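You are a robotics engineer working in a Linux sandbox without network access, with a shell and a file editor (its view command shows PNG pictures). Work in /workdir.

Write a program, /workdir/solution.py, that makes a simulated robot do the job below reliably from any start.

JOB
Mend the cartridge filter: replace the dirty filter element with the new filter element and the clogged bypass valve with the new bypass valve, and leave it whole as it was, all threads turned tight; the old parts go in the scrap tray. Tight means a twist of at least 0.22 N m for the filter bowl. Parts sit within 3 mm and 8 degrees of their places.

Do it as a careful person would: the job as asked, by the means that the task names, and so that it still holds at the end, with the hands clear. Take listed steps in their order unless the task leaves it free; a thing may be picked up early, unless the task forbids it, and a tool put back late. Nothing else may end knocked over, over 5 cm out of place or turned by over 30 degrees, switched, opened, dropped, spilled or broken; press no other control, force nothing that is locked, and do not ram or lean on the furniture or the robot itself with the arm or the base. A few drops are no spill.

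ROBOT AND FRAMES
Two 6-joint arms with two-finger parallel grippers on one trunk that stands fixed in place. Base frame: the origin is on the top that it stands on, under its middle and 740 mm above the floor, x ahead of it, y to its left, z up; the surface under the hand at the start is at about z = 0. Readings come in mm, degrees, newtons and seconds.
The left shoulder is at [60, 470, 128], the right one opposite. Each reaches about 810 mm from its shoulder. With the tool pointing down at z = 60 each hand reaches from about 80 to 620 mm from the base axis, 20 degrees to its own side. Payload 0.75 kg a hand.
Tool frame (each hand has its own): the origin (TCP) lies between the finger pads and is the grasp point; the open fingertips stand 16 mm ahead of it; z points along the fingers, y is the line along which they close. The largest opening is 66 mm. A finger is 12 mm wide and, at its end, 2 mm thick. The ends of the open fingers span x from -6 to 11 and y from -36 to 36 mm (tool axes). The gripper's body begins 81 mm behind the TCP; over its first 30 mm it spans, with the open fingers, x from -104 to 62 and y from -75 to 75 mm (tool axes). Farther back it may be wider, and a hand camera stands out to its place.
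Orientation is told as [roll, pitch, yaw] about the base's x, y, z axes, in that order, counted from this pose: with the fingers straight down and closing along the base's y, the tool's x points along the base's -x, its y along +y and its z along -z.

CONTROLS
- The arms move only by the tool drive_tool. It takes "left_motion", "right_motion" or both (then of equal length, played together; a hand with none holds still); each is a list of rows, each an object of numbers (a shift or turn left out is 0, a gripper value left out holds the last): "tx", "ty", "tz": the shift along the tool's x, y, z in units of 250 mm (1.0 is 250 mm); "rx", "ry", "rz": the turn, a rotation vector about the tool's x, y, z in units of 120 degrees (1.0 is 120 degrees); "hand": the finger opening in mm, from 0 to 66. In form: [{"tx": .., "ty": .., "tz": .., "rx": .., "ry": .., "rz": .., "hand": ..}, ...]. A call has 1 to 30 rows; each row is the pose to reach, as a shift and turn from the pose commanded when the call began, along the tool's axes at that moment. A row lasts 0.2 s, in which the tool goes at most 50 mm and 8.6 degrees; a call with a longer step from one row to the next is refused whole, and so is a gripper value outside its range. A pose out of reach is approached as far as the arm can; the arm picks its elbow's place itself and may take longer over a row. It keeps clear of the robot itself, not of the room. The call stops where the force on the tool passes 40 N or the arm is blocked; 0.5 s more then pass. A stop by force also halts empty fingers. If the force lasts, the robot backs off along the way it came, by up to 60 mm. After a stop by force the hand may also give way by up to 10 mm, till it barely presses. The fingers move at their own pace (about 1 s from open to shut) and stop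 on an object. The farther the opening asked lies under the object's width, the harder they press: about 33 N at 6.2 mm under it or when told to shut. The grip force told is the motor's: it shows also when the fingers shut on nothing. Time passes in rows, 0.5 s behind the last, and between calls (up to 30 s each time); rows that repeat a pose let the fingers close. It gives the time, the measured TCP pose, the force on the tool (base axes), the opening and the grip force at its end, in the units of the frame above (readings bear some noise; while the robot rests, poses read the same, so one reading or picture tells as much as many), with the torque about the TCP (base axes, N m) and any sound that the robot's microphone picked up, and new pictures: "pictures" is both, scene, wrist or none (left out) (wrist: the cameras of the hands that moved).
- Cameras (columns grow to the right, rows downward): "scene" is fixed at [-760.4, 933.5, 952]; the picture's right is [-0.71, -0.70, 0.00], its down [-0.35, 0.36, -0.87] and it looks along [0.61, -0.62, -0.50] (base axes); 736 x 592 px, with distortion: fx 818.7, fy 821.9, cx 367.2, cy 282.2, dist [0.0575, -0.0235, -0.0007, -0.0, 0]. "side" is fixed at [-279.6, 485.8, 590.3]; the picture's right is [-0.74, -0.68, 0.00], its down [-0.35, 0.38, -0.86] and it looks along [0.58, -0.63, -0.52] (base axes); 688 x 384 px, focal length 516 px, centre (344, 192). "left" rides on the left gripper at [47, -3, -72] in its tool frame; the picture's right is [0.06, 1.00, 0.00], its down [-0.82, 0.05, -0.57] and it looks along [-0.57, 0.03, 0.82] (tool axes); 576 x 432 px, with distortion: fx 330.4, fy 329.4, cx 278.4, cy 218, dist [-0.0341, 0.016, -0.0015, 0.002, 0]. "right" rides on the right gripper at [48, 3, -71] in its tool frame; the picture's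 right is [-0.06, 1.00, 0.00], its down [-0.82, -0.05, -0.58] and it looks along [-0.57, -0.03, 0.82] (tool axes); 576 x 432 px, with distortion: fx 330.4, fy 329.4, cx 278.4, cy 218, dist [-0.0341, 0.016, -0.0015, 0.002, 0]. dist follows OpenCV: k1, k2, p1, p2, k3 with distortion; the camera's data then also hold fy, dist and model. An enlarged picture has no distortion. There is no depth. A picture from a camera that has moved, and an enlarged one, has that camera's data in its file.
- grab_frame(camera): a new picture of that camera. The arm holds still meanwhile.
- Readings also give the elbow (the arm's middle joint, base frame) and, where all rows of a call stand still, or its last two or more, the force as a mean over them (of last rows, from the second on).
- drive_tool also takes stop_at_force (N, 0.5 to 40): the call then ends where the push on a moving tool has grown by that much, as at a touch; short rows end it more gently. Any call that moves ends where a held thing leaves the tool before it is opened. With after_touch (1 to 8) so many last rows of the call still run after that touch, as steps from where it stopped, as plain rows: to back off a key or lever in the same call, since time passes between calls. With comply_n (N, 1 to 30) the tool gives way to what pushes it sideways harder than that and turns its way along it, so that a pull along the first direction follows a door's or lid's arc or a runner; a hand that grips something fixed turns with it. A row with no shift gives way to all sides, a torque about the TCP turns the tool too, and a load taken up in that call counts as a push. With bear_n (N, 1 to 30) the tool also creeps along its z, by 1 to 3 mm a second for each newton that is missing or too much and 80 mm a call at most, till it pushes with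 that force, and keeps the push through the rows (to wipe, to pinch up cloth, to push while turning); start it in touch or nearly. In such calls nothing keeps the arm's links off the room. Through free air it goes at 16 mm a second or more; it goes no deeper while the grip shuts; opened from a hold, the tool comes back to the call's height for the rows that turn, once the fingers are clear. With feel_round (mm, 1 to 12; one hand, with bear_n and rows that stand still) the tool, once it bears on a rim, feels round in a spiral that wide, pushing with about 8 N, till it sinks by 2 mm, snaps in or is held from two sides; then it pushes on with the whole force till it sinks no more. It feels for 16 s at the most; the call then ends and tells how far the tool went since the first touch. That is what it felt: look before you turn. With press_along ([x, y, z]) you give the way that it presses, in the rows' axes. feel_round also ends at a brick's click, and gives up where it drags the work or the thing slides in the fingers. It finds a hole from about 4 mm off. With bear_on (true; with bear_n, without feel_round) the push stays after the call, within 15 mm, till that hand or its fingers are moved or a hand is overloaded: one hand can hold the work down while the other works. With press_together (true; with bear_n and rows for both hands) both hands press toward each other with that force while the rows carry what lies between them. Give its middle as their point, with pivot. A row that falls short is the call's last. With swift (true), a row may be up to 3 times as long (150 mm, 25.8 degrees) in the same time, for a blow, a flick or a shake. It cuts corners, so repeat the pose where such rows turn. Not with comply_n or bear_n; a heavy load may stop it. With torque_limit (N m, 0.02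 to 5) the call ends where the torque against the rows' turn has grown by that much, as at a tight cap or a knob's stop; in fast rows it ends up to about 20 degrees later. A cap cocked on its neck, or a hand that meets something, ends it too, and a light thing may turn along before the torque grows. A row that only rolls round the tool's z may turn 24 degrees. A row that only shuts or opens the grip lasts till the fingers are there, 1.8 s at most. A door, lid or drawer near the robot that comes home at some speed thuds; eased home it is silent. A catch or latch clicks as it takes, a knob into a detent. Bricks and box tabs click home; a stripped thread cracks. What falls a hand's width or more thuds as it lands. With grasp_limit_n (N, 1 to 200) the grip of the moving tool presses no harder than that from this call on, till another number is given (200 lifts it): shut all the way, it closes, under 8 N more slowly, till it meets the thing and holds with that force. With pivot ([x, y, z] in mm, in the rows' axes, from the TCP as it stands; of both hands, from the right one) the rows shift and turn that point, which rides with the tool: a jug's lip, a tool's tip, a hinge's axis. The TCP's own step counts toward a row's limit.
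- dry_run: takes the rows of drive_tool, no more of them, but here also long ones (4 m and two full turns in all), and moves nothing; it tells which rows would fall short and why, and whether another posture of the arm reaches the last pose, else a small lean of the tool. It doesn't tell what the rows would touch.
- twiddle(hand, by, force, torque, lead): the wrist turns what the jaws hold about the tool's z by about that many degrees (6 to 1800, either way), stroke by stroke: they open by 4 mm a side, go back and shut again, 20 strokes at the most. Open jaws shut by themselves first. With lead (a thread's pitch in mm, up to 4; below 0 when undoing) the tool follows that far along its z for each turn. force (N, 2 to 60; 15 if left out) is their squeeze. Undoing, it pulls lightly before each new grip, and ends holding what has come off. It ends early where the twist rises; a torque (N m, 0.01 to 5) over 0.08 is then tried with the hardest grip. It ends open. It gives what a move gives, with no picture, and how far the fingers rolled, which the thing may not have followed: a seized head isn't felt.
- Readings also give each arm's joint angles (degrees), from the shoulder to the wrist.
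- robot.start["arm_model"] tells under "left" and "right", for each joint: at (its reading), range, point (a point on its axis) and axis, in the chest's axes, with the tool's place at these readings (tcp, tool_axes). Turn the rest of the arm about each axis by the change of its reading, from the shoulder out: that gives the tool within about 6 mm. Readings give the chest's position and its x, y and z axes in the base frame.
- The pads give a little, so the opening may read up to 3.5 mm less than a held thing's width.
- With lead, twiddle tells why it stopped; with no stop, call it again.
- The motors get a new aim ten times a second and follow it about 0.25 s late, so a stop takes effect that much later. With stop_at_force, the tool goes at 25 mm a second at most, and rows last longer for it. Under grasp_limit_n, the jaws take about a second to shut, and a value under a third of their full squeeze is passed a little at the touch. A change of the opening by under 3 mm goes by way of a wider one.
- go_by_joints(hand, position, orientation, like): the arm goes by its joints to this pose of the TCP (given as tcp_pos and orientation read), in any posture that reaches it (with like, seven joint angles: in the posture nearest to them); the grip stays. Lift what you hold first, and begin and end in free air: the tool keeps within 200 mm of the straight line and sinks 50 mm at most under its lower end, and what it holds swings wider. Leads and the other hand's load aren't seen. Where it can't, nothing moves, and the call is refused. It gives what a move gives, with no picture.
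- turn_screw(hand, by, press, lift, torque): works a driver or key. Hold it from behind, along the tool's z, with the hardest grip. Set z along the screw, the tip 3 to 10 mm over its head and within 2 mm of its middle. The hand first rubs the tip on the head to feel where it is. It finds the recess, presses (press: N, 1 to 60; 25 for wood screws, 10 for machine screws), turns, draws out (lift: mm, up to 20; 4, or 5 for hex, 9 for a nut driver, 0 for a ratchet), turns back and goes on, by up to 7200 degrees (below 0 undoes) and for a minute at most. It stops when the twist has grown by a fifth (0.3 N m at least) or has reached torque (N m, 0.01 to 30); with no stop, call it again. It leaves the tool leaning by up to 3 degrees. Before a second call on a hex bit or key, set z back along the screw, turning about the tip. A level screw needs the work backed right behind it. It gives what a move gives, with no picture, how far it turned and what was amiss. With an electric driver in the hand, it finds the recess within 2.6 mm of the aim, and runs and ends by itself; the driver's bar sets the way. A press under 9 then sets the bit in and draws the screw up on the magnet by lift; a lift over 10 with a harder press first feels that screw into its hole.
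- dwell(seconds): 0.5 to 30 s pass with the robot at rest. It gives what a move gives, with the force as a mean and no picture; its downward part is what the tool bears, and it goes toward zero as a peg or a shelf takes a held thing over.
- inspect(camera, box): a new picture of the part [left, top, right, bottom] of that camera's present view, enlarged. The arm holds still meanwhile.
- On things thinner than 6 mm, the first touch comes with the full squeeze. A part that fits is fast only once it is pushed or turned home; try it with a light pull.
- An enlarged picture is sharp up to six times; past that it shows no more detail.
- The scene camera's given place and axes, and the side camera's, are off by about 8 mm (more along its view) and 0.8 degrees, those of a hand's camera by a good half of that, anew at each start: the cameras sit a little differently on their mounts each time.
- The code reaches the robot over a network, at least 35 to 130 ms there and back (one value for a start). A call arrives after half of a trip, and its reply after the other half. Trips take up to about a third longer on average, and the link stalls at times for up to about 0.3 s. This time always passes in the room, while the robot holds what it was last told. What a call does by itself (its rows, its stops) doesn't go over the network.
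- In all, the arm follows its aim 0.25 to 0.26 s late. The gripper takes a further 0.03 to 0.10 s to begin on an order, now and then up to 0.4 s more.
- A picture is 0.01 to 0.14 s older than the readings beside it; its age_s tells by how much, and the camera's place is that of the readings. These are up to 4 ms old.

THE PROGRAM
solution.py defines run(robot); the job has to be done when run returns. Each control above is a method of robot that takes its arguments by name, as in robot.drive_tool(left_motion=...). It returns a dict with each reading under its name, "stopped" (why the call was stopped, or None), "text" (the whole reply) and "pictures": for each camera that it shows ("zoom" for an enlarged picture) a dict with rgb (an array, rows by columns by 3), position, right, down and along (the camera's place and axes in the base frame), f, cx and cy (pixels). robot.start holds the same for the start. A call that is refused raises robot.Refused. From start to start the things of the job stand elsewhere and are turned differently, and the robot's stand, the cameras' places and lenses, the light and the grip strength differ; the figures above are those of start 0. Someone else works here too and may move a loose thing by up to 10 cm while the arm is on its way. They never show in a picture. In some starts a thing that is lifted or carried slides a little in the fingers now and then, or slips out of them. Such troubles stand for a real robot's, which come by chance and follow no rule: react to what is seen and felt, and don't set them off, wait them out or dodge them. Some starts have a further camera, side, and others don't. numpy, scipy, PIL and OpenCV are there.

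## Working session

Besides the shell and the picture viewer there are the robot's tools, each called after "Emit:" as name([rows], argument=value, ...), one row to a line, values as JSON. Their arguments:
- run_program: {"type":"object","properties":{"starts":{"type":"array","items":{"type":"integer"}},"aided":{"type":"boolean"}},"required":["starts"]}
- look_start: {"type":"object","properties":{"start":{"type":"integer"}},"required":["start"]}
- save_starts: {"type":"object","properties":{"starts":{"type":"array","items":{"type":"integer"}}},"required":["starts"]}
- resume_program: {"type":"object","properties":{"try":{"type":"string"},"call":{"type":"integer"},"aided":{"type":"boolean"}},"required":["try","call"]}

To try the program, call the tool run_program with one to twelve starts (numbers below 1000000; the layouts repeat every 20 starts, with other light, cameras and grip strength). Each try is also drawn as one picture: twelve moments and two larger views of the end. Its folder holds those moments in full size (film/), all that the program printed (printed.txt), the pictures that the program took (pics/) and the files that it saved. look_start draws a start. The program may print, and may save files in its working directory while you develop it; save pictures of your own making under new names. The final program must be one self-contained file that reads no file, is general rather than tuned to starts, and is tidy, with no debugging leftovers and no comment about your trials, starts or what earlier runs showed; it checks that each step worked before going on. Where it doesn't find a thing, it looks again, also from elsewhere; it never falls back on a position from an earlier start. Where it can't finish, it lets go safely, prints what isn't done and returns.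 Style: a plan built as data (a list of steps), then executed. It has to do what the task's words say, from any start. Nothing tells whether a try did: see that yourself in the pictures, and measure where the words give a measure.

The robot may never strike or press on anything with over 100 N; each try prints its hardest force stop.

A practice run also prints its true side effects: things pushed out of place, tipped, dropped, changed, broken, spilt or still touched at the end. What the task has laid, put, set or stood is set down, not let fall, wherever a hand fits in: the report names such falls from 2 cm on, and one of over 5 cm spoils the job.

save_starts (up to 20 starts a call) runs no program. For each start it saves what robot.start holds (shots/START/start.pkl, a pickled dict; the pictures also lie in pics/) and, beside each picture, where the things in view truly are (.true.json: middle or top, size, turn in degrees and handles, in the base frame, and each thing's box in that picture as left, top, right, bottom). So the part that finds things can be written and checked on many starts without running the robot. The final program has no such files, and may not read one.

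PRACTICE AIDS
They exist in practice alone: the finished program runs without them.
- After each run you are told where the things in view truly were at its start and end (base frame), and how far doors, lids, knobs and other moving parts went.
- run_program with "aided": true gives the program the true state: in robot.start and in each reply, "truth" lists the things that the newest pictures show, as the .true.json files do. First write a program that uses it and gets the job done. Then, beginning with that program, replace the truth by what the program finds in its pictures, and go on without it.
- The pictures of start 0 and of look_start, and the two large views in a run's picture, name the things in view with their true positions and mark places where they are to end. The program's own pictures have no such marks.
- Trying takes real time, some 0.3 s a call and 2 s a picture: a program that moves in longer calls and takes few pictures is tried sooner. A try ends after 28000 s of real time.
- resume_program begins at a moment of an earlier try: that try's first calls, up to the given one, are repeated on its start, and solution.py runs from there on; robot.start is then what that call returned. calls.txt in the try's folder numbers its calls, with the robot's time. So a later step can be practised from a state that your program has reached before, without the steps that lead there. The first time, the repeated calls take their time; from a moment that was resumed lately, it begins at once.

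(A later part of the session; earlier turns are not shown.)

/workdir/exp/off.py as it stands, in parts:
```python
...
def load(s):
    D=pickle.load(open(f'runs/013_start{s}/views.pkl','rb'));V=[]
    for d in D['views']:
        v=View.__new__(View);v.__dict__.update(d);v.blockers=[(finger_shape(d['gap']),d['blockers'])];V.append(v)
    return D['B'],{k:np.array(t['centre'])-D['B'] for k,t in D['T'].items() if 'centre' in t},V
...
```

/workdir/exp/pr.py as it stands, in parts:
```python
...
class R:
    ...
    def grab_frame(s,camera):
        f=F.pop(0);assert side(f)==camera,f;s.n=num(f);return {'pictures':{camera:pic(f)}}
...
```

View /tmp/s17.png

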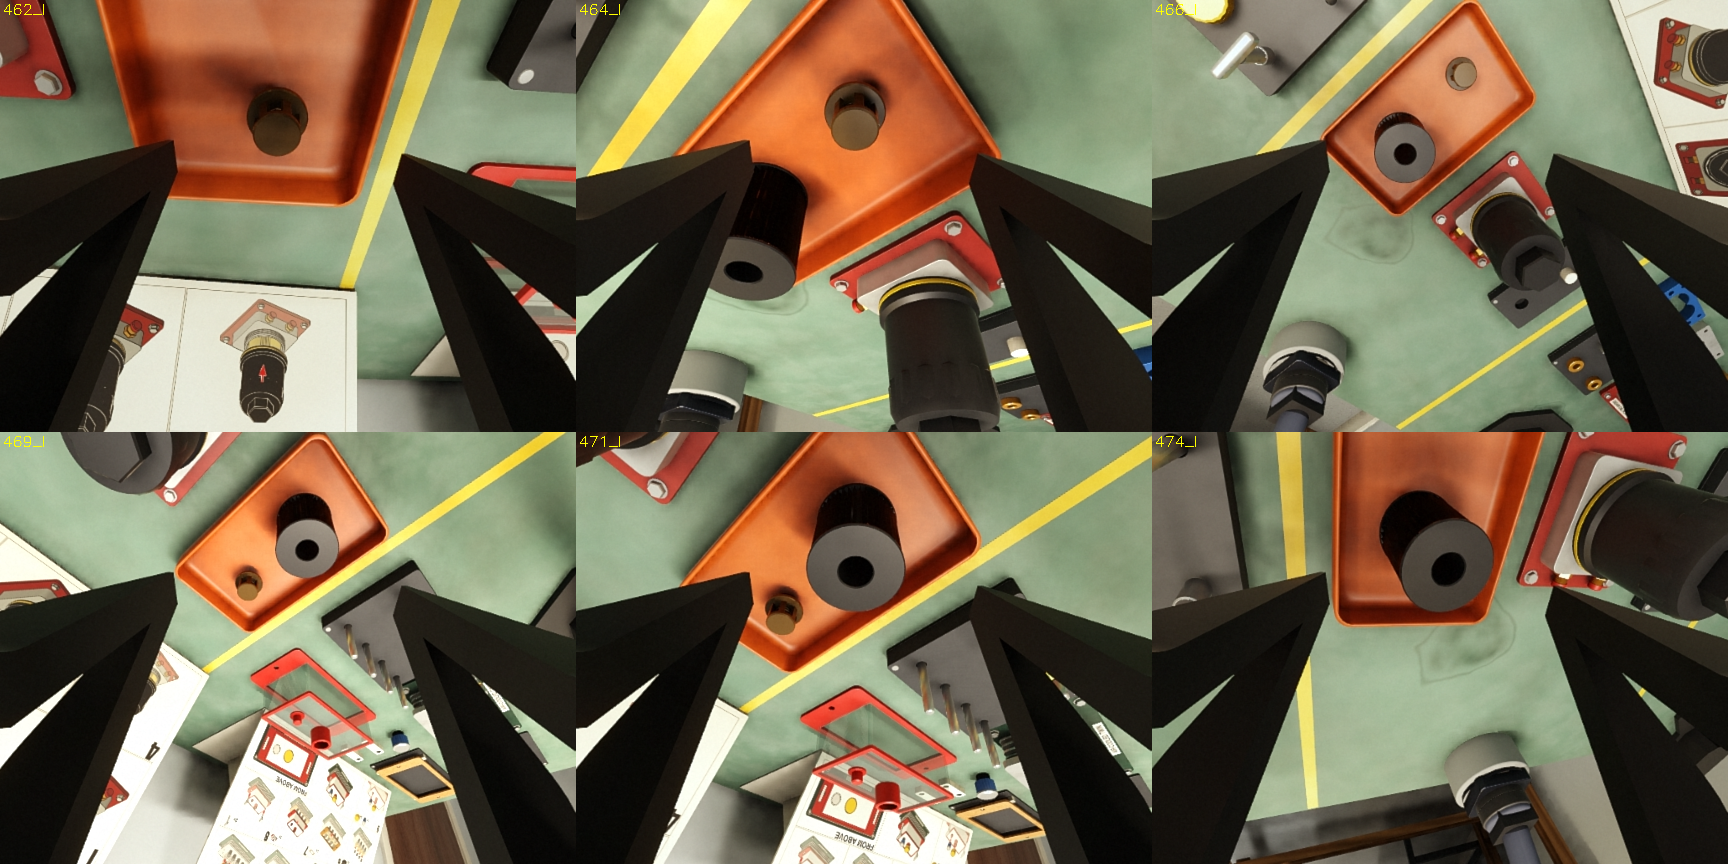

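View /tmp/s10.png

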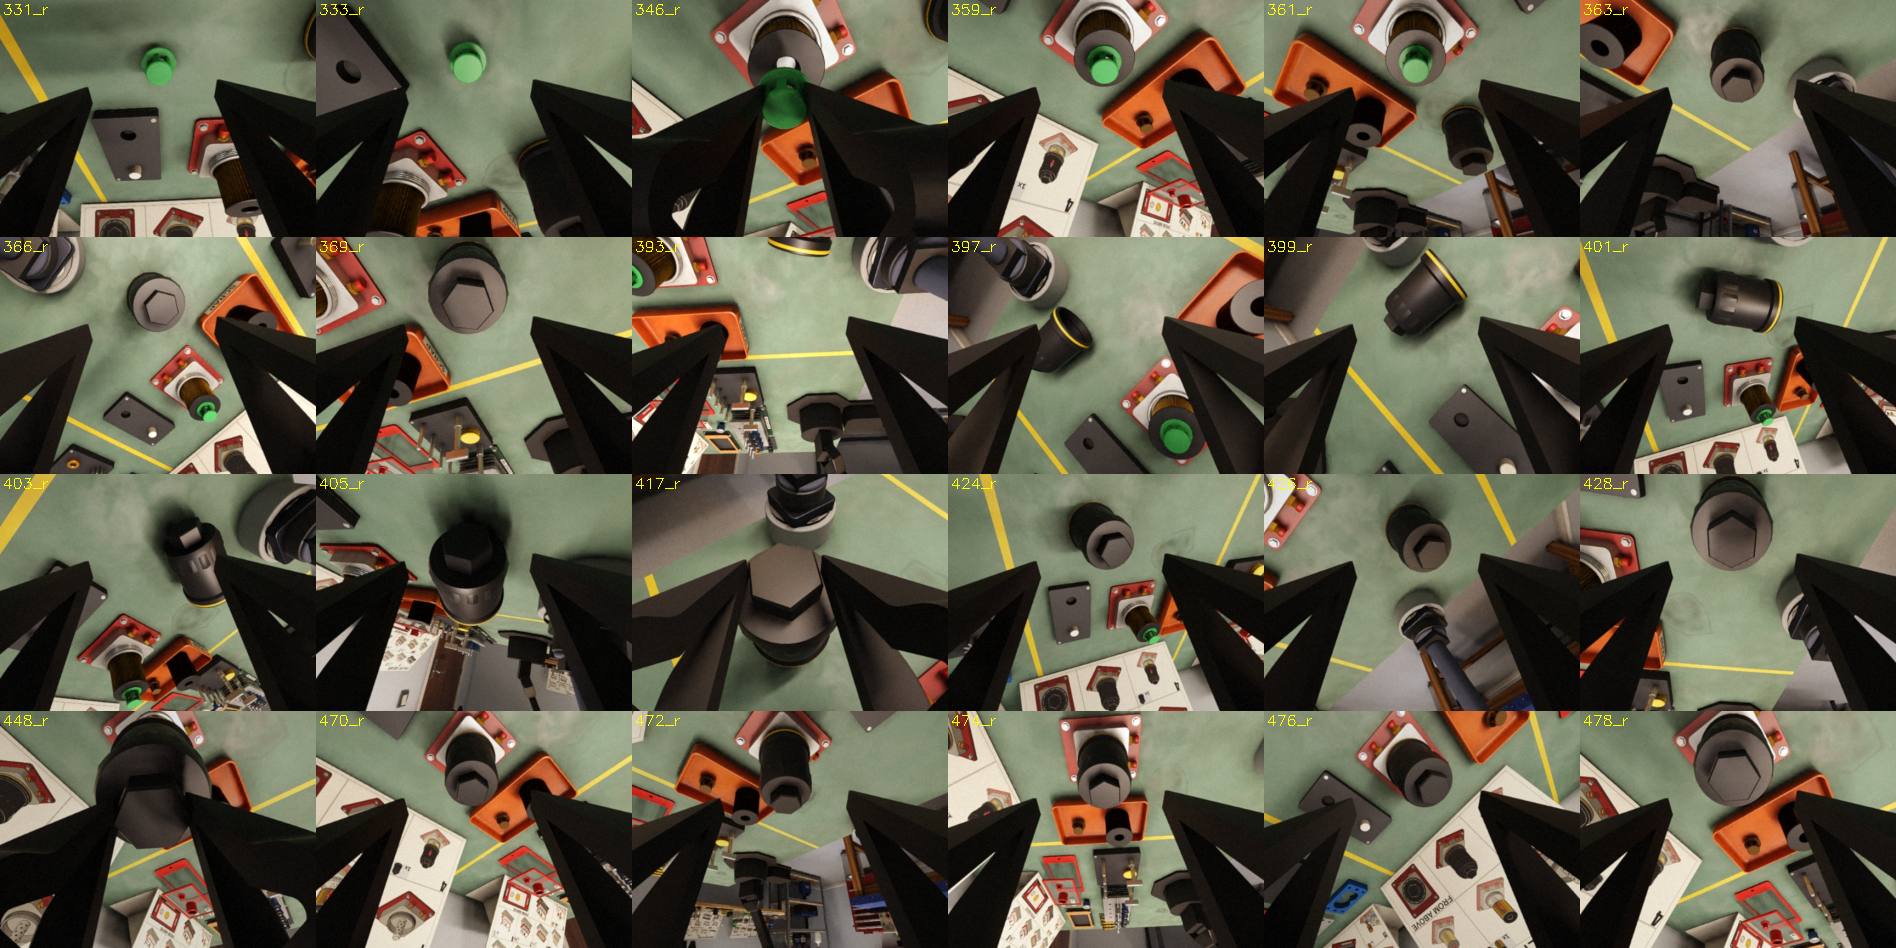

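View /tmp/s11.png

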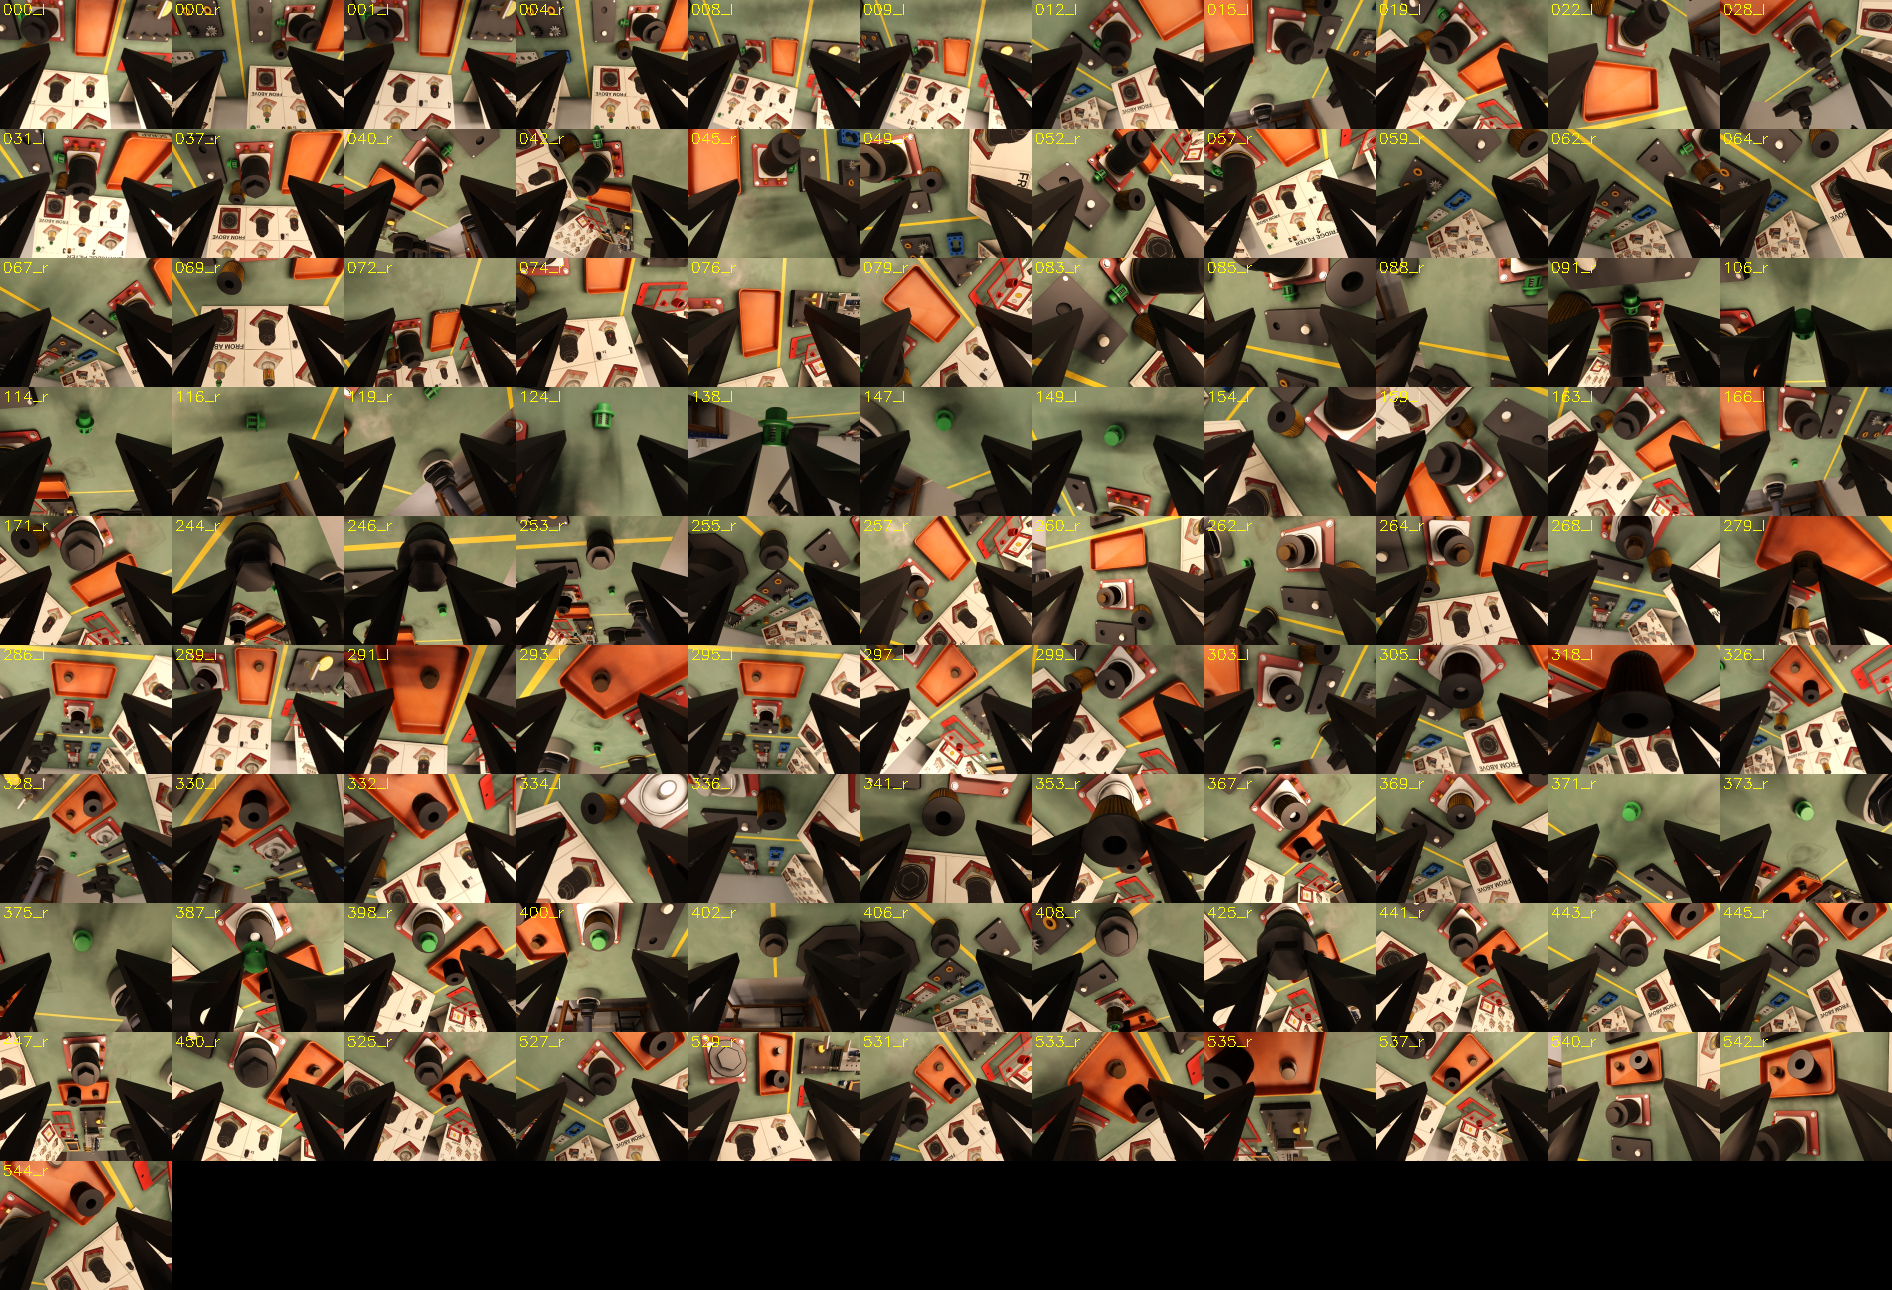

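View /tmp/s14.png

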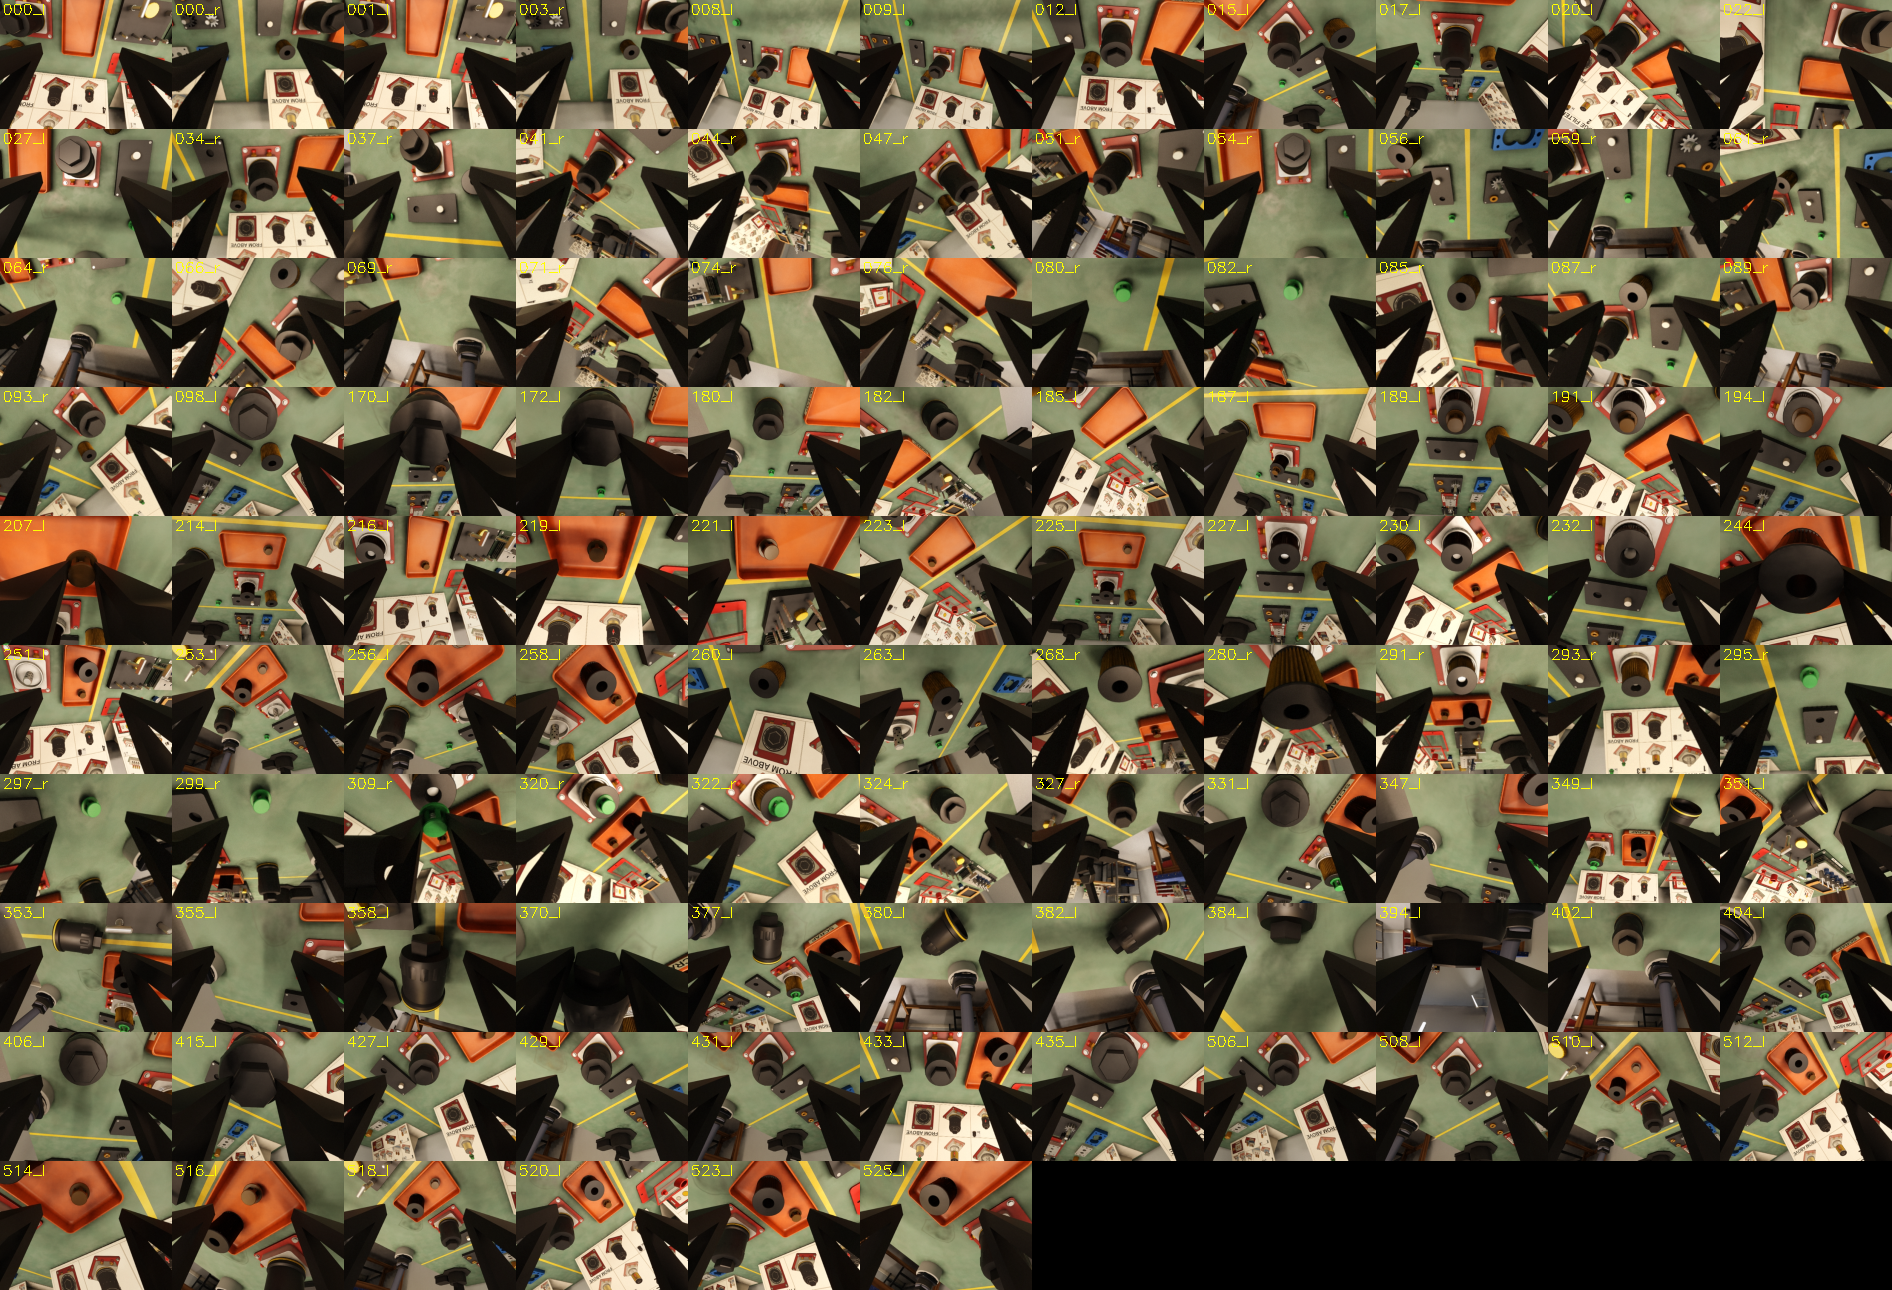

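```bash
cd /workdir && cp solution.py good_v8.py && cp -r src src_v8; grep -il "slipped\|left the tool\|leaves" runs/*/printed.txt | wc -l; for f in $(grep -il "slipped out\|left the\|has left" runs/0[1-4]*/printed.txt); do if ! grep -q "FORCED\|DROP" $f; then echo "$f: $(grep -i -m2 'slipped out\|left the\|has left' $f | cut -c1-200 | tr '\n' '|')"; fi; done | tail -50; cat exp/drop.py | head -30
```

```text
0
# ---- dev only: forced drops to practise the recovery ----
_D={}
_drive=Arm.drive
def _dd(a,aims,hand=None,**o):
    m=_M[0]
    if not _D:
        rng=np.random.default_rng(int(abs(np.array(a.link.robot.start['pictures']['left']['rgb'],float).sum())))
        _D['legs']={int(k):rng.uniform(0.15,1.0) for k in rng.choice(6,2,replace=False)};_D['done']=set()
        dbg('DROPS',_D['legs'])
    ld=m.load
    if ld and a is m.arm and ld.resting is None and 'trip' in _D:
        leg=_D['trip'][0]
        if leg in _D['legs'] and leg not in _D['done']:
            s,g=_D['trip'][1:];share=_D['legs'][leg]
            P=[a.model.tool(q)[:3,3] for q in aims[:30]]
            k=next((i for i,p in enumerate(P) if length((p-s)[:2])/(length((p-s)[:2])+length((p-g)[:2]))>min(share,.97)),None)
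            if k is not None:
                _D['done'].add(leg)
                start=a.linkage.tool(a.aim)
                steps=[offset(start,a.linkage.tool(q))/np.repeat([250,120*DEG],3) for q in aims[:min(30,k+3)]]
                rows=[dict(zip(("tx","ty","tz","rx","ry","rz"),x.round(7).tolist())) for x in steps]
                rows[k]['hand']=66.0
                a.link.call('drive_tool',**{f'{a.side}_motion':rows});a.aim=aims[len(rows)-1]
                r=a.link.call('drive_tool',**{f'{a.side}_motion':[{'hand':0.0}]},pictures='scene')
                dbg('FORCED DROP',ld.thing.name,'at',P[k])
                return 'the held thing left the tool (forced)'
    return _drive(a,aims,hand,**o)
Arm.drive=_dd
_hover=Mechanic.hover
def _hv(m,frame,height):
```

```bash
cd /workdir && cat exp/dev.py | head -90; grep -n "HEXAGON" src/20_shapes.py; sed -n 300,350p runs/053_start82010/calls.txt | tr '\n' ';'
```

```text
# ---- dev harness: records all replies ----
import pickle,time as _time,traceback,sys
_LOG=[];_TXT=open('dbg.txt','w') if not globals().get('REPLAY') else sys.stdout
np.set_printoptions(precision=1,suppress=True,linewidth=220)
def dbg(*a): print(f'[{len(_LOG)-1}]',*[round(x,2) if isinstance(x,float) else x for x in a],file=_TXT,flush=True)
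def _pack(r):
    d={k:v for k,v in r.items() if k!='pictures'}
    d['pictures']={c:{k:(v if k!='rgb' else cv2.imencode('.png',v[...,::-1])[1]) for k,v in p.items()} for c,p in r.get('pictures',{}).items()}
    return d
class Rec:
    def __init__(s,r): s._r=r;s.start=r.start;s.Refused=r.Refused;_LOG.append(('start',{},_pack(r.start)))
    def __getattr__(s,n):
        def f(**k):
            if _time.time()-_T0>3000: raise RuntimeError('dev cap')
            r=getattr(s._r,n)(**k);_LOG.append((n,k,_pack(r)))
            t=[l for l in r['text'].split('\n') if not l.startswith(('left_','right_','time','chest','left joints','right joints')) and 'of its own' not in l and 'stops so far' not in l and 'every row is in reach' not in l and l]
            if (t and n!='grab_frame') or r['stopped']: dbg('  >>',n,r['stopped'],t)
            return r
        return f
def dump(): pickle.dump(_LOG,open('log.pkl','wb'))
def ps(T): return f'{T[:3,3]} z{(T[:3,2]*57.3)[:2]}'
95:HEXAGON = Grip(0, 97.5, 36)
115:             [HEXAGON, *[Grip(sign * lean, 97 + lean / 25, 36) for lean in range(30, 91, 15) for sign in (1, -1)]])
300 688.0 s drive_tool;301 689.6 s drive_tool;302 689.7 s grab_frame;303 694.2 s drive_tool;304 695.8 s drive_tool;305 697.3 s drive_tool;306 698.7 s drive_tool;307 700.1 s drive_tool;308 701.9 s drive_tool;309 703.9 s drive_tool;310 704.7 s drive_tool;311 705.8 s drive_tool;312 708.2 s drive_tool;313 710.5 s drive_tool;314 710.6 s grab_frame;315 715.8 s drive_tool;316 715.9 s grab_frame;317 719.5 s drive_tool;318 719.6 s grab_frame;319 726.5 s drive_tool;320 727.8 s drive_tool;321 727.9 s grab_frame;322 734.3 s drive_tool;323 734.4 s grab_frame;324 737.2 s drive_tool;325 738.7 s drive_tool;326 740.1 s drive_tool;327 741.5 s drive_tool;328 742.9 s drive_tool;329 744.3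 s drive_tool;330 747.4 s drive_tool;331 748.8 s drive_tool;332 750.2 s drive_tool;333 751.6 s drive_tool;334 753.0 s drive_tool;335 754.4 s drive_tool;336 755.8 s drive_tool;337 756.6 s drive_tool;338 757.9 s drive_tool;339 758.7 s drive_tool;340 759.7 s drive_tool;341 760.5 s drive_tool;342 761.3 s drive_tool;343 763.0 s drive_tool;344 765.0 s drive_tool;345 768.4 s drive_tool;346 770.8 s drive_tool;347 770.9 s grab_frame;348 778.5 s drive_tool;349 779.3 s drive_tool;350 779.4 s grab_frame;
```

```bash
cd /workdir && for f in $(grep -il "slipped out\|left the\|has left\|no longer" runs/0[1-4]*/dbg.txt); do if ! grep -q "FORCED\|DROPS" $f; then echo "$f: $(grep -i -m3 'slipped out\|left the\|has left\|no longer' $f | cut -c1-170 | tr '\n' '|')"; fi; done | tail -40; ls runs/0[1-4]*/dbg.txt | wc -l
```

```text
runs/019_start44/dbg.txt: [235]   >> drive_tool stopped in row 10 (left hand): the held thing left the tool; the commanded pose is now the measured one ['stopped in row 10 (left hand): the held th|[235] TROUBLE stopped in row 10 (left hand): the held thing left the tool; the commanded pose is now the measured one ['run', 'attempt', 'bring', 'pick', 'draw_out', 'go'|
runs/020_start108/dbg.txt: [297]   >> drive_tool stopped in row 7 (left hand): the held thing left the tool; the commanded pose is now the measured one ['stopped in row 7 (left hand): the held thin|[297] TROUBLE stopped in row 7 (left hand): the held thing left the tool; the commanded pose is now the measured one ['attempt', 'bring', 'insert', 'hover', 'travel', 'go|
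runs/023_start122/dbg.txt: [287]   >> drive_tool stopped in row 7 (right hand): the held thing left the tool; the commanded pose is now the measured one ['stopped in row 7 (right hand): the held th|[287] TROUBLE stopped in row 7 (right hand): the held thing left the tool; the commanded pose is now the measured one ['run', 'run', 'attempt', 'bring', 'draw_out', 'go']|
runs/023_start131/dbg.txt: [374]   >> drive_tool stopped in row 5 (right hand): the held thing left the tool; the commanded pose is now the measured one ['stopped in row 5 (right hand): the held th|[374] TROUBLE stopped in row 5 (right hand): the held thing left the tool; the commanded pose is now the measured one ['attempt', 'bring', 'insert', 'hover', 'travel', 'g|[421]   >> drive_tool stopped in row 1 (right hand): the held thing left the tool; the commanded pose is now the measured one ['stopped in row 1 (right hand): the held th|
runs/023_start135/dbg.txt: [78]   >> drive_tool stopped in row 9 (right hand): the held thing left the tool; the commanded pose is now the measured one ['heard: thud', 'stopped in row 9 (right hand|[78] TROUBLE stopped in row 9 (right hand): the held thing left the tool; the commanded pose is now the measured one ['attempt', 'bring', 'set_down', 'hover', 'travel', '|
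runs/033_start7005/dbg.txt: [80]   >> drive_tool stopped in row 9 (right hand): the held thing left the tool; the commanded pose is now the measured one ['stopped in row 9 (right hand): the held thi|[80] TROUBLE stopped in row 9 (right hand): the held thing left the tool; the commanded pose is now the measured one ['attempt', 'bring', 'set_down', 'hover', 'travel', '|[258]   >> drive_tool stopped in row 10 (right hand): the held thing left the tool; the commanded pose is now the measured one ['stopped in row 10 (right hand): the held |
125
```

```bash
cd /workdir && export OMP_NUM_THREADS=1 && python3 - <<'E'
import pickle
for r,ks in [('019_start44',[235]),('020_start108',[297]),('023_start122',[287]),('023_start131',[374,421]),('023_start135',[78]),('033_start7005',[80,258])]:
    try: L=pickle.load(open(f'runs/{r}/log.pkl','rb'))
    except Exception as e: print(r,e);continue
    for k in ks:
        s='left' if 'left_motion' in L[k][1] else 'right'
        print(r,k,[(round(L[i][2][f'{s}_finger_gap'],1),round(L[i][2][f'{s}_grip_force'],1),round(L[i][2][f'{s}_tcp_pos'][2])) for i in range(k-3,k+1) if f'{s}_finger_gap' in L[i][2]])
E
grep -n "" runs/053_start82014/calls.txt | sed -n 290,318p | tr '\n' ';'; ls runs/053_start82014/pics | grep png | sed -n 70,80p; cat runs/053_start82014/pics/331_left.json | head -40 | tr -d '\n ' | cut -c1-600
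```

```text
019_start44 235 [(66.0, 0.0, 78), (66.0, 0.1, 78), (51.5, 32.8, 78), (0.0, 24.8, 130)]
020_start108 297 [(55.5, 0.1, 105), (35.0, 29.5, 105), (35.0, 29.2, 131), (0.0, 22.8, 209)]
023_start122 287 [(55.9, 0.0, 102), (55.9, 0.2, 102), (35.1, 29.3, 102), (0.0, 23.1, 128)]
023_start131 374 [(55.4, 0.0, 106), (34.3, 32.5, 106), (34.3, 32.7, 134), (0.0, 25.4, 173)]
023_start131 421 [(56.2, 0.0, 107), (34.6, 32.9, 107), (0.0, 25.8, 134), (0.0, 25.7, 136)]
023_start135 78 [(52.9, 32.7, 57), (52.9, 33.0, 199), (52.9, 32.6, 206), (0.0, 23.6, 94)]
033_start7005 80 [(65.9, 0.0, 34), (51.2, 32.5, 34), (51.2, 32.6, 59), (0.0, 18.0, 188)]
033_start7005 258 [(65.9, 0.1, 76), (65.9, 0.0, 76), (53.0, 33.2, 76), (0.0, 25.3, 128)]
290:290 693.8 s drive_tool;291:291 695.2 s drive_tool;292:292 696.6 s drive_tool;293:293 697.5 s drive_tool;294:294 699.2 s drive_tool;295:295 700.1 s drive_tool;296:296 701.1 s drive_tool;297:297 702.2 s drive_tool;298:298 703.0 s drive_tool;299:299 704.3 s drive_tool;300:300 706.3 s drive_tool;301:301 708.8 s drive_tool;302:302 711.1 s drive_tool;303:303 711.2 s grab_frame;304:304 716.4 s drive_tool;305:305 716.5 s grab_frame;306:306 724.3 s drive_tool;307:307 724.4 s grab_frame;308:308 731.0 s drive_tool;309:309 731.2 s grab_frame;310:310 740.5 s drive_tool;311:311 740.7 s grab_frame;312:312 745.4 s drive_tool;313:313 747.5 s drive_tool;314:314 747.6 s grab_frame;315:315 749.6 s drive_tool;316:316 752.3 s drive_tool;317:317 753.7 s drive_tool;318:318 755.2 s drive_tool;299_right.png
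309_right.png
320_right.png
322_right.png
324_right.png
327_right.png
331_left.png
347_left.png
349_left.png
351_left.png
353_left.png
{"position":[116.1,177.8,228.5],"right":[0.9325,0.3574,0.051],"down":[0.26,-0.7629,0.592],"along":[0.2505,-0.5388,-0.8043],"f":330.4,"cx":278.4,"cy":218.0,"fy":329.4,"dist":[-0.0341,0.016,-0.0015,0.002,0],"model":"radial","age_s":0.039}
```

```bash
cd /workdir && cat > solution.py <<'E'
def run(robot):
    for side in ("left", "right"):
        print(side, *[(k, robot.start[f"{side}_{k}"]) for k in ("tcp_pos", "orientation", "finger_gap", "grip_force")])
        robot.grab_frame(camera=side)
    robot.grab_frame(camera="scene")
E
```

```text
(no output)
```

Emit:
resume_program(try="053_start82010", call=344, aided=true)

```text
start 82010: the program ran to its end; ended at 765 s after 3 calls; force stops 0; side effects: filter bowl is still touched; picture: runs/054_start82010/film.png
truly, at the start (base frame, mm): new filter element middle [269.0, -216.0, 31.0], turned -11.0 degrees; new bypass valve middle [174.0, -108.0, 15.0], turned -49.0 degrees; filter bowl middle [315.0, -12.0, 78.0], turned -90.0 degrees; scrap tray top [325.0, 133.0, 4.0], turned -90.0 degrees; scrap tray middle [325.0, 133.0, 15.0], turned -90.0 degrees; long-shafted drive gear middle [322.0, -321.0, 39.0], turned -90.0 degrees; tall wing nut middle [254.0, 266.0, 62.0], turned -90.0 degrees; bronze bush middle [258.0, -321.0, 15.0], turned -90.0 degrees; pushrod middle [326.0, 261.0, 39.0], turned -90.0 degrees; black idler gear middle [322.0, -393.0, 31.0], turned -90.0 degrees; cartridge filter leaflet middle [589.0, -76.0, 133.0], turned -88.0 degrees; pushrod middle [326.0, 301.0, 39.0], turned -90.0 degrees; bronze bush middle [258.0,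 -393.0, 15.0], turned -90.0 degrees; gear housing middle [440.0, -352.0, 9.0], turned -90.0 degrees; oil filler cap middle [254.0, 321.0, 30.0], turned -90.0 degrees; pushrod middle [326.0, 341.0, 39.0], turned -90.0 degrees
truly, at the end (base frame, mm): new filter element middle [315.0, -12.0, 57.0], turned 6.0 degrees; new bypass valve middle [316.0, -12.0, 92.0], turned -69.0 degrees; filter bowl middle [146.0, 49.0, 74.0], turned 60.0 degrees; dirty filter element middle [290.0, 134.0, 35.0], turned -88.0 degrees; clogged bypass valve middle [375.0, 141.0, 19.0], turned 19.0 degrees; scrap tray top [325.0, 133.0, 4.0], turned -90.0 degrees; scrap tray middle [325.0, 133.0, 15.0], turned -90.0 degrees; tall wing nut middle [254.0, 376.0, 62.0], turned -90.0 degrees; tall wing nut middle [254.0, 266.0, 62.0], turned -90.0 degrees; pushrod middle [326.0, 381.0, 39.0], turned -90.0 degrees; pushrod middle [326.0, 341.0, 39.0], turned -90.0 degrees; pushrod middle [326.0, 261.0, 39.0], turned -90.0 degrees; oil filler cap middle [254.0, 321.0, 30.0], turned -90.0 degrees; pushrod middle [326.0, 301.0, 39.0], turned -90.0 degrees; blue breather middle [403.0, 545.0, 16.0], turned -90.0 degrees; clear rocker cover middle [450.0, 368.0, 43.0], turned -90.0 degrees
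left ('tcp_pos', [255.5, 449.7, 294.2]) ('orientation', [0.4, 0.4, 1.9]) ('finger_gap', 66.1) ('grip_force', 0.0)
right ('tcp_pos', [146.6, 54.1, 123.2]) ('orientation', [-3.8, 0.1, 65.8]) ('finger_gap', 34.4) ('grip_force', 33.1)
```

Emit:
resume_program(try="053_start82014", call=300, aided=true)

```text
start 82014: the program ran to its end; ended at 707 s after 3 calls; force stops 0; side effects: filter bowl is still touched; picture: runs/055_start82014/film.png
truly, at the start (base frame, mm): new filter element middle [421.0, -40.0, 31.0], turned -155.0 degrees; new bypass valve middle [157.0, -119.0, 15.0], turned 73.0 degrees; filter bowl middle [315.0, 38.0, 78.0], turned -90.0 degrees; scrap tray top [325.0, 182.0, 4.0], turned -90.0 degrees; tall wing nut middle [254.0, 315.0, 62.0], turned -90.0 degrees; pushrod middle [326.0, 310.0, 39.0], turned -90.0 degrees; scrap tray middle [325.0, 182.0, 15.0], turned -90.0 degrees; long-shafted drive gear middle [322.0, -271.0, 39.0], turned -90.0 degrees; pushrod middle [326.0, 350.0, 39.0], turned -90.0 degrees; bronze bush middle [258.0, -271.0, 15.0], turned -90.0 degrees; oil filler cap middle [254.0, 371.0, 30.0], turned -90.0 degrees; pushrod middle [326.0, 390.0, 39.0], turned -90.0 degrees; black idler gear middle [322.0, -343.0, 31.0], turned -90.0 degrees; tall wing nut middle [254.0, 425.0, 62.0], turned -90.0 degrees; bronze bush middle [258.0, -343.0, 15.0], turned -90.0 degrees; gear housing middle [440.0, -302.0, 9.0], turned -90.0 degrees
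truly, at the end (base frame, mm): new filter element middle [315.0, 38.0, 57.0], turned 163.0 degrees; new bypass valve middle [316.0, 38.0, 92.0], turned 44.0 degrees; filter bowl middle [134.0, 142.0, 78.0], turned 26.0 degrees; dirty filter element middle [288.0, 184.0, 35.0], turned -38.0 degrees; clogged bypass valve middle [374.0, 192.0, 19.0], turned -114.0 degrees; scrap tray top [325.0, 182.0, 4.0], turned -90.0 degrees; tall wing nut middle [254.0, 315.0, 62.0], turned -90.0 degrees; scrap tray middle [325.0, 182.0, 15.0], turned -90.0 degrees; oil filler cap middle [254.0, 371.0, 30.0], turned -90.0 degrees; black idler gear middle [322.0, -343.0, 31.0], turned -90.0 degrees; bronze bush middle [258.0, -343.0, 15.0], turned -90.0 degrees; tall wing nut middle [254.0, 425.0, 62.0], turned -90.0 degrees; long-shafted drive gear middle [322.0, -271.0, 39.0], turned -90.0 degrees; bronze bush middle [258.0, -271.0, 15.0], turned -90.0 degrees; dowel pin middle [260.0, -660.0, 25.0], turned -90.0 degrees; pump cover middle [440.0, -448.0, 6.0], turned -90.0 degrees
left ('tcp_pos', [135.0, 135.1, 129.2]) ('orientation', [2.8, 0.2, -97.2]) ('finger_gap', 34.0) ('grip_force', 32.9)
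right ('tcp_pos', [260.2, -459.8, 297.3]) ('orientation', [-3.9, -0.4, -4.5]) ('finger_gap', 65.9) ('grip_force', 0.2)
```

```bash
cd /workdir && cp good_v8.py solution.py && cmp solution.py runs/053_start82019/solution.py && echo restored; cat runs/05[45]*/printed.txt; ls runs/05[45]*/pics
```

```text
restored
left ('tcp_pos', [255.5, 449.7, 294.2]) ('orientation', [0.4, 0.4, 1.9]) ('finger_gap', 66.1) ('grip_force', 0.0)
right ('tcp_pos', [146.6, 54.1, 123.2]) ('orientation', [-3.8, 0.1, 65.8]) ('finger_gap', 34.4) ('grip_force', 33.1)
left ('tcp_pos', [135.0, 135.1, 129.2]) ('orientation', [2.8, 0.2, -97.2]) ('finger_gap', 34.0) ('grip_force', 32.9)
right ('tcp_pos', [260.2, -459.8, 297.3]) ('orientation', [-3.9, -0.4, -4.5]) ('finger_gap', 65.9) ('grip_force', 0.2)
runs/054_start82010/pics:
392_left.json
392_left.png
393_right.json
393_right.png
394_scene.json
394_scene.png

runs/055_start82014/pics:
345_left.json
345_left.png
346_right.json
346_right.png
347_scene.json
347_scene.png
```

```bash
cd /workdir && python3 -c "
import cv2,numpy as np
a=cv2.imread('runs/054_start82010/pics/393_right.png');b=cv2.imread('runs/055_start82014/pics/345_left.png')
cv2.imwrite('/tmp/g.png',(255*(np.hstack([a,b])/255.)**0.6).astype('uint8'))"; sed -n 1,20p solution.py; grep -niE "start [0-9]|trial|earlier run|debug|practice" solution.py
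```

```text
"""Mend the cartridge filter: new element and bypass valve in, old ones in the scrap tray, bowl tight.

The hands' cameras find each thing by fitting its shape to the pictures, and calibrate the arms on the filter.
The steps are listed in PLAN, at the end.
"""
import copy
import itertools
from dataclasses import dataclass
from functools import cached_property, lru_cache
from typing import NamedTuple

import cv2
import numpy as np
from scipy.ndimage import gaussian_filter1d
from scipy.spatial.transform import Rotation

# ---------------------------------------------------------------------------
# Geometry. Lengths are in mm, angles in radians, poses are 4 x 4 matrices.
# ---------------------------------------------------------------------------

456:    def support(self, solids, frame, trials, others=(), mask=None):
460:            return np.zeros(len(trials))
464:            return self.pixels_of(local @ trials[:, :3, :3].transpose(0, 2, 1) + trials[:, None, :3, 3])
532:def best_trial(view, solids, frame, trials, others=()):
534:    return trials[view.support(solids, frame, trials, others).argmax()]
545:        start = best_trial(view, solids, start, pans @ start, others)
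546:        start = best_trial(view, solids, start, start @ wobbles, others)
600:def trial_poses(thing, views, others, place, propped):
646:        starts.append((0.17, best_trial(view, shape.solids, tool @ turned, tool @ slides @ turned, others)))
662:    trials = trial_poses(thing, best, others, place, propped)[:8 if thing.shape.round else 2] if best else []
663:    return max((refine(thing, best, frame, others) for frame in trials), key=lambda r: r[0], default=(0, shift(place)))
961:        start = best_trial(view, fingers, np.eye(4), np.array([shift(s) for s in lattice((14, 1), (14, 1), (16, 2))]))
1190:                trial = copy.copy(hand.view)
1191:                hand.place_view(trial, hand.model.joints(tool), hand.gap if self.load else OPEN)
1193:                cost += 6 * (1 - trial.sees(probes, screens + held).mean())
```

View /tmp/g.png

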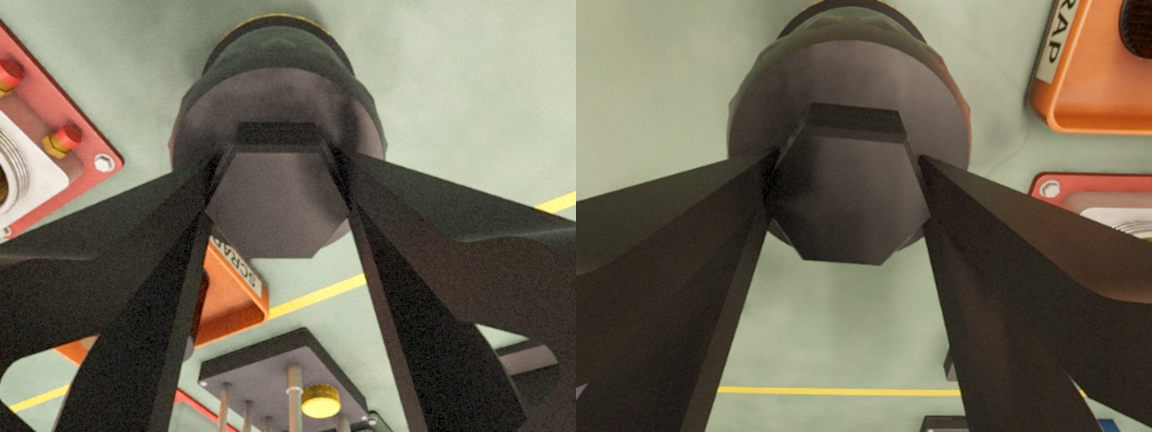

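```bash
cd /workdir && export OMP_NUM_THREADS=1 && sed -n '/^HEXAGON/,/^FILTER/p' solution.py | grep -n -i -A8 "^BOWL" ; python3 - <<'E'
import pickle,glob,cv2,numpy as np
ims=[]
for d in sorted(glob.glob('runs/03[3-4]_start70*'))[:14]:
    try: L=pickle.load(open(d+'/log.pkl','rb'))
    except Exception as e: continue
    last=None
    for i,(n,k,r) in enumerate(L):
        if 'left_finger_gap' in r: last=r
        if n=='grab_frame' and k['camera'] in('left','right'):
            s=k['camera'];g=last[f'{s}_finger_gap']
            if 32<g<41 and last[f'{s}_grip_force']>15:
                im=cv2.imdecode(r['pictures'][s]['rgb'],1)[40:310,140:420]
                im=(255*(im/255.)**0.55).astype('uint8')
                cv2.putText(im,f'{d[-4:]} {i} {g}',(2,14),0,0.5,(0,255,255),1);ims.append(im)
ims=ims[:35]
while len(ims)%7: ims.append(0*ims[0])
cv2.imwrite('/tmp/h.png',np.vstack([np.hstack(ims[i:i+7]) for i in range(0,len(ims),7)]))
E
```

```text
(no output)
```

View /tmp/h.png

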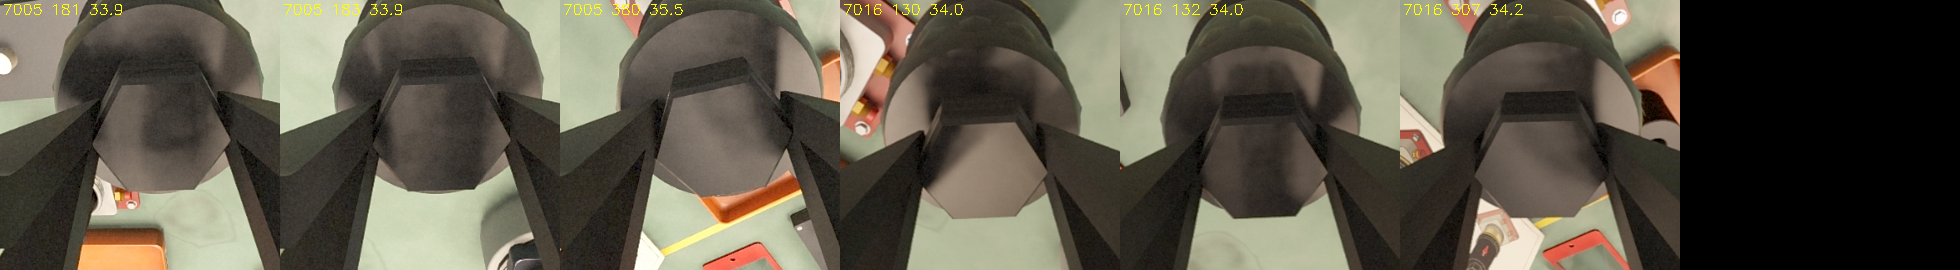

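```bash
cd /workdir && python3 - <<'E'
import glob,itertools
for d in sorted(glob.glob('runs/05[23]_*')):
    c=[l.split()[3] for l in open(d+'/calls.txt') if len(l.split())>3 and l.split()[0].isdigit()]
    r=[len(list(g)) for k,g in itertools.groupby(c) if k=='drive_tool']
    r=[x for x in r if x>=5]
    print(d[-5:],len(r),r)
E
cmp solution.py runs/052_start82000/solution.py && cmp solution.py runs/053_start82019/solution.py && echo "solution.py is the file that was tried"
```

```text
82000 13 [57, 6, 16, 6, 9, 6, 15, 12, 10, 8, 15, 16, 70]
82001 13 [56, 6, 8, 6, 12, 6, 13, 12, 13, 7, 13, 9, 62]
82002 13 [53, 6, 8, 6, 9, 6, 8, 11, 8, 7, 23, 9, 66]
82003 13 [61, 6, 13, 6, 9, 6, 8, 12, 13, 7, 10, 15, 71]
82004 15 [10, 7, 53, 6, 13, 6, 11, 6, 9, 9, 14, 10, 8, 8, 72]
82005 15 [10, 6, 59, 6, 12, 6, 11, 6, 8, 11, 14, 9, 8, 12, 64]
82006 13 [64, 6, 9, 6, 13, 6, 11, 12, 9, 8, 8, 14, 62]
82007 13 [64, 6, 9, 6, 10, 6, 11, 12, 13, 7, 9, 16, 61]
82008 14 [5, 54, 6, 13, 6, 9, 6, 10, 9, 17, 9, 15, 15, 62]
82009 13 [61, 6, 14, 6, 11, 6, 10, 13, 10, 8, 24, 19, 67]
82010 17 [64, 6, 13, 6, 14, 14, 6, 8, 12, 12, 11, 23, 10, 6, 18, 20, 74]
82011 17 [12, 6, 12, 7, 67, 6, 9, 6, 12, 6, 11, 12, 10, 10, 16, 14, 72]
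82012 13 [57, 6, 12, 6, 8, 6, 11, 10, 10, 10, 13, 18, 76]
82013 13 [62, 6, 12, 6, 13, 6, 15, 9, 11, 7, 14, 12, 62]
82014 18 [64, 6, 11, 6, 10, 6, 11, 8, 8, 10, 14, 10, 6, 9, 6, 8, 10, 67]
82015 15 [9, 7, 62, 6, 9, 6, 13, 6, 13, 12, 13, 11, 15, 12, 64]
82016 14 [5, 59, 6, 13, 6, 14, 6, 12, 13, 8, 8, 18, 17, 70]
82017 14 [52, 6, 9, 6, 10, 6, 12, 12, 9, 10, 19, 11, 9, 68]
82018 13 [55, 6, 9, 6, 14, 6, 9, 10, 13, 7, 13, 8, 72]
82019 13 [65, 6, 13, 6, 10, 6, 11, 9, 11, 14, 15, 10, 63]
solution.py is the file that was tried
```

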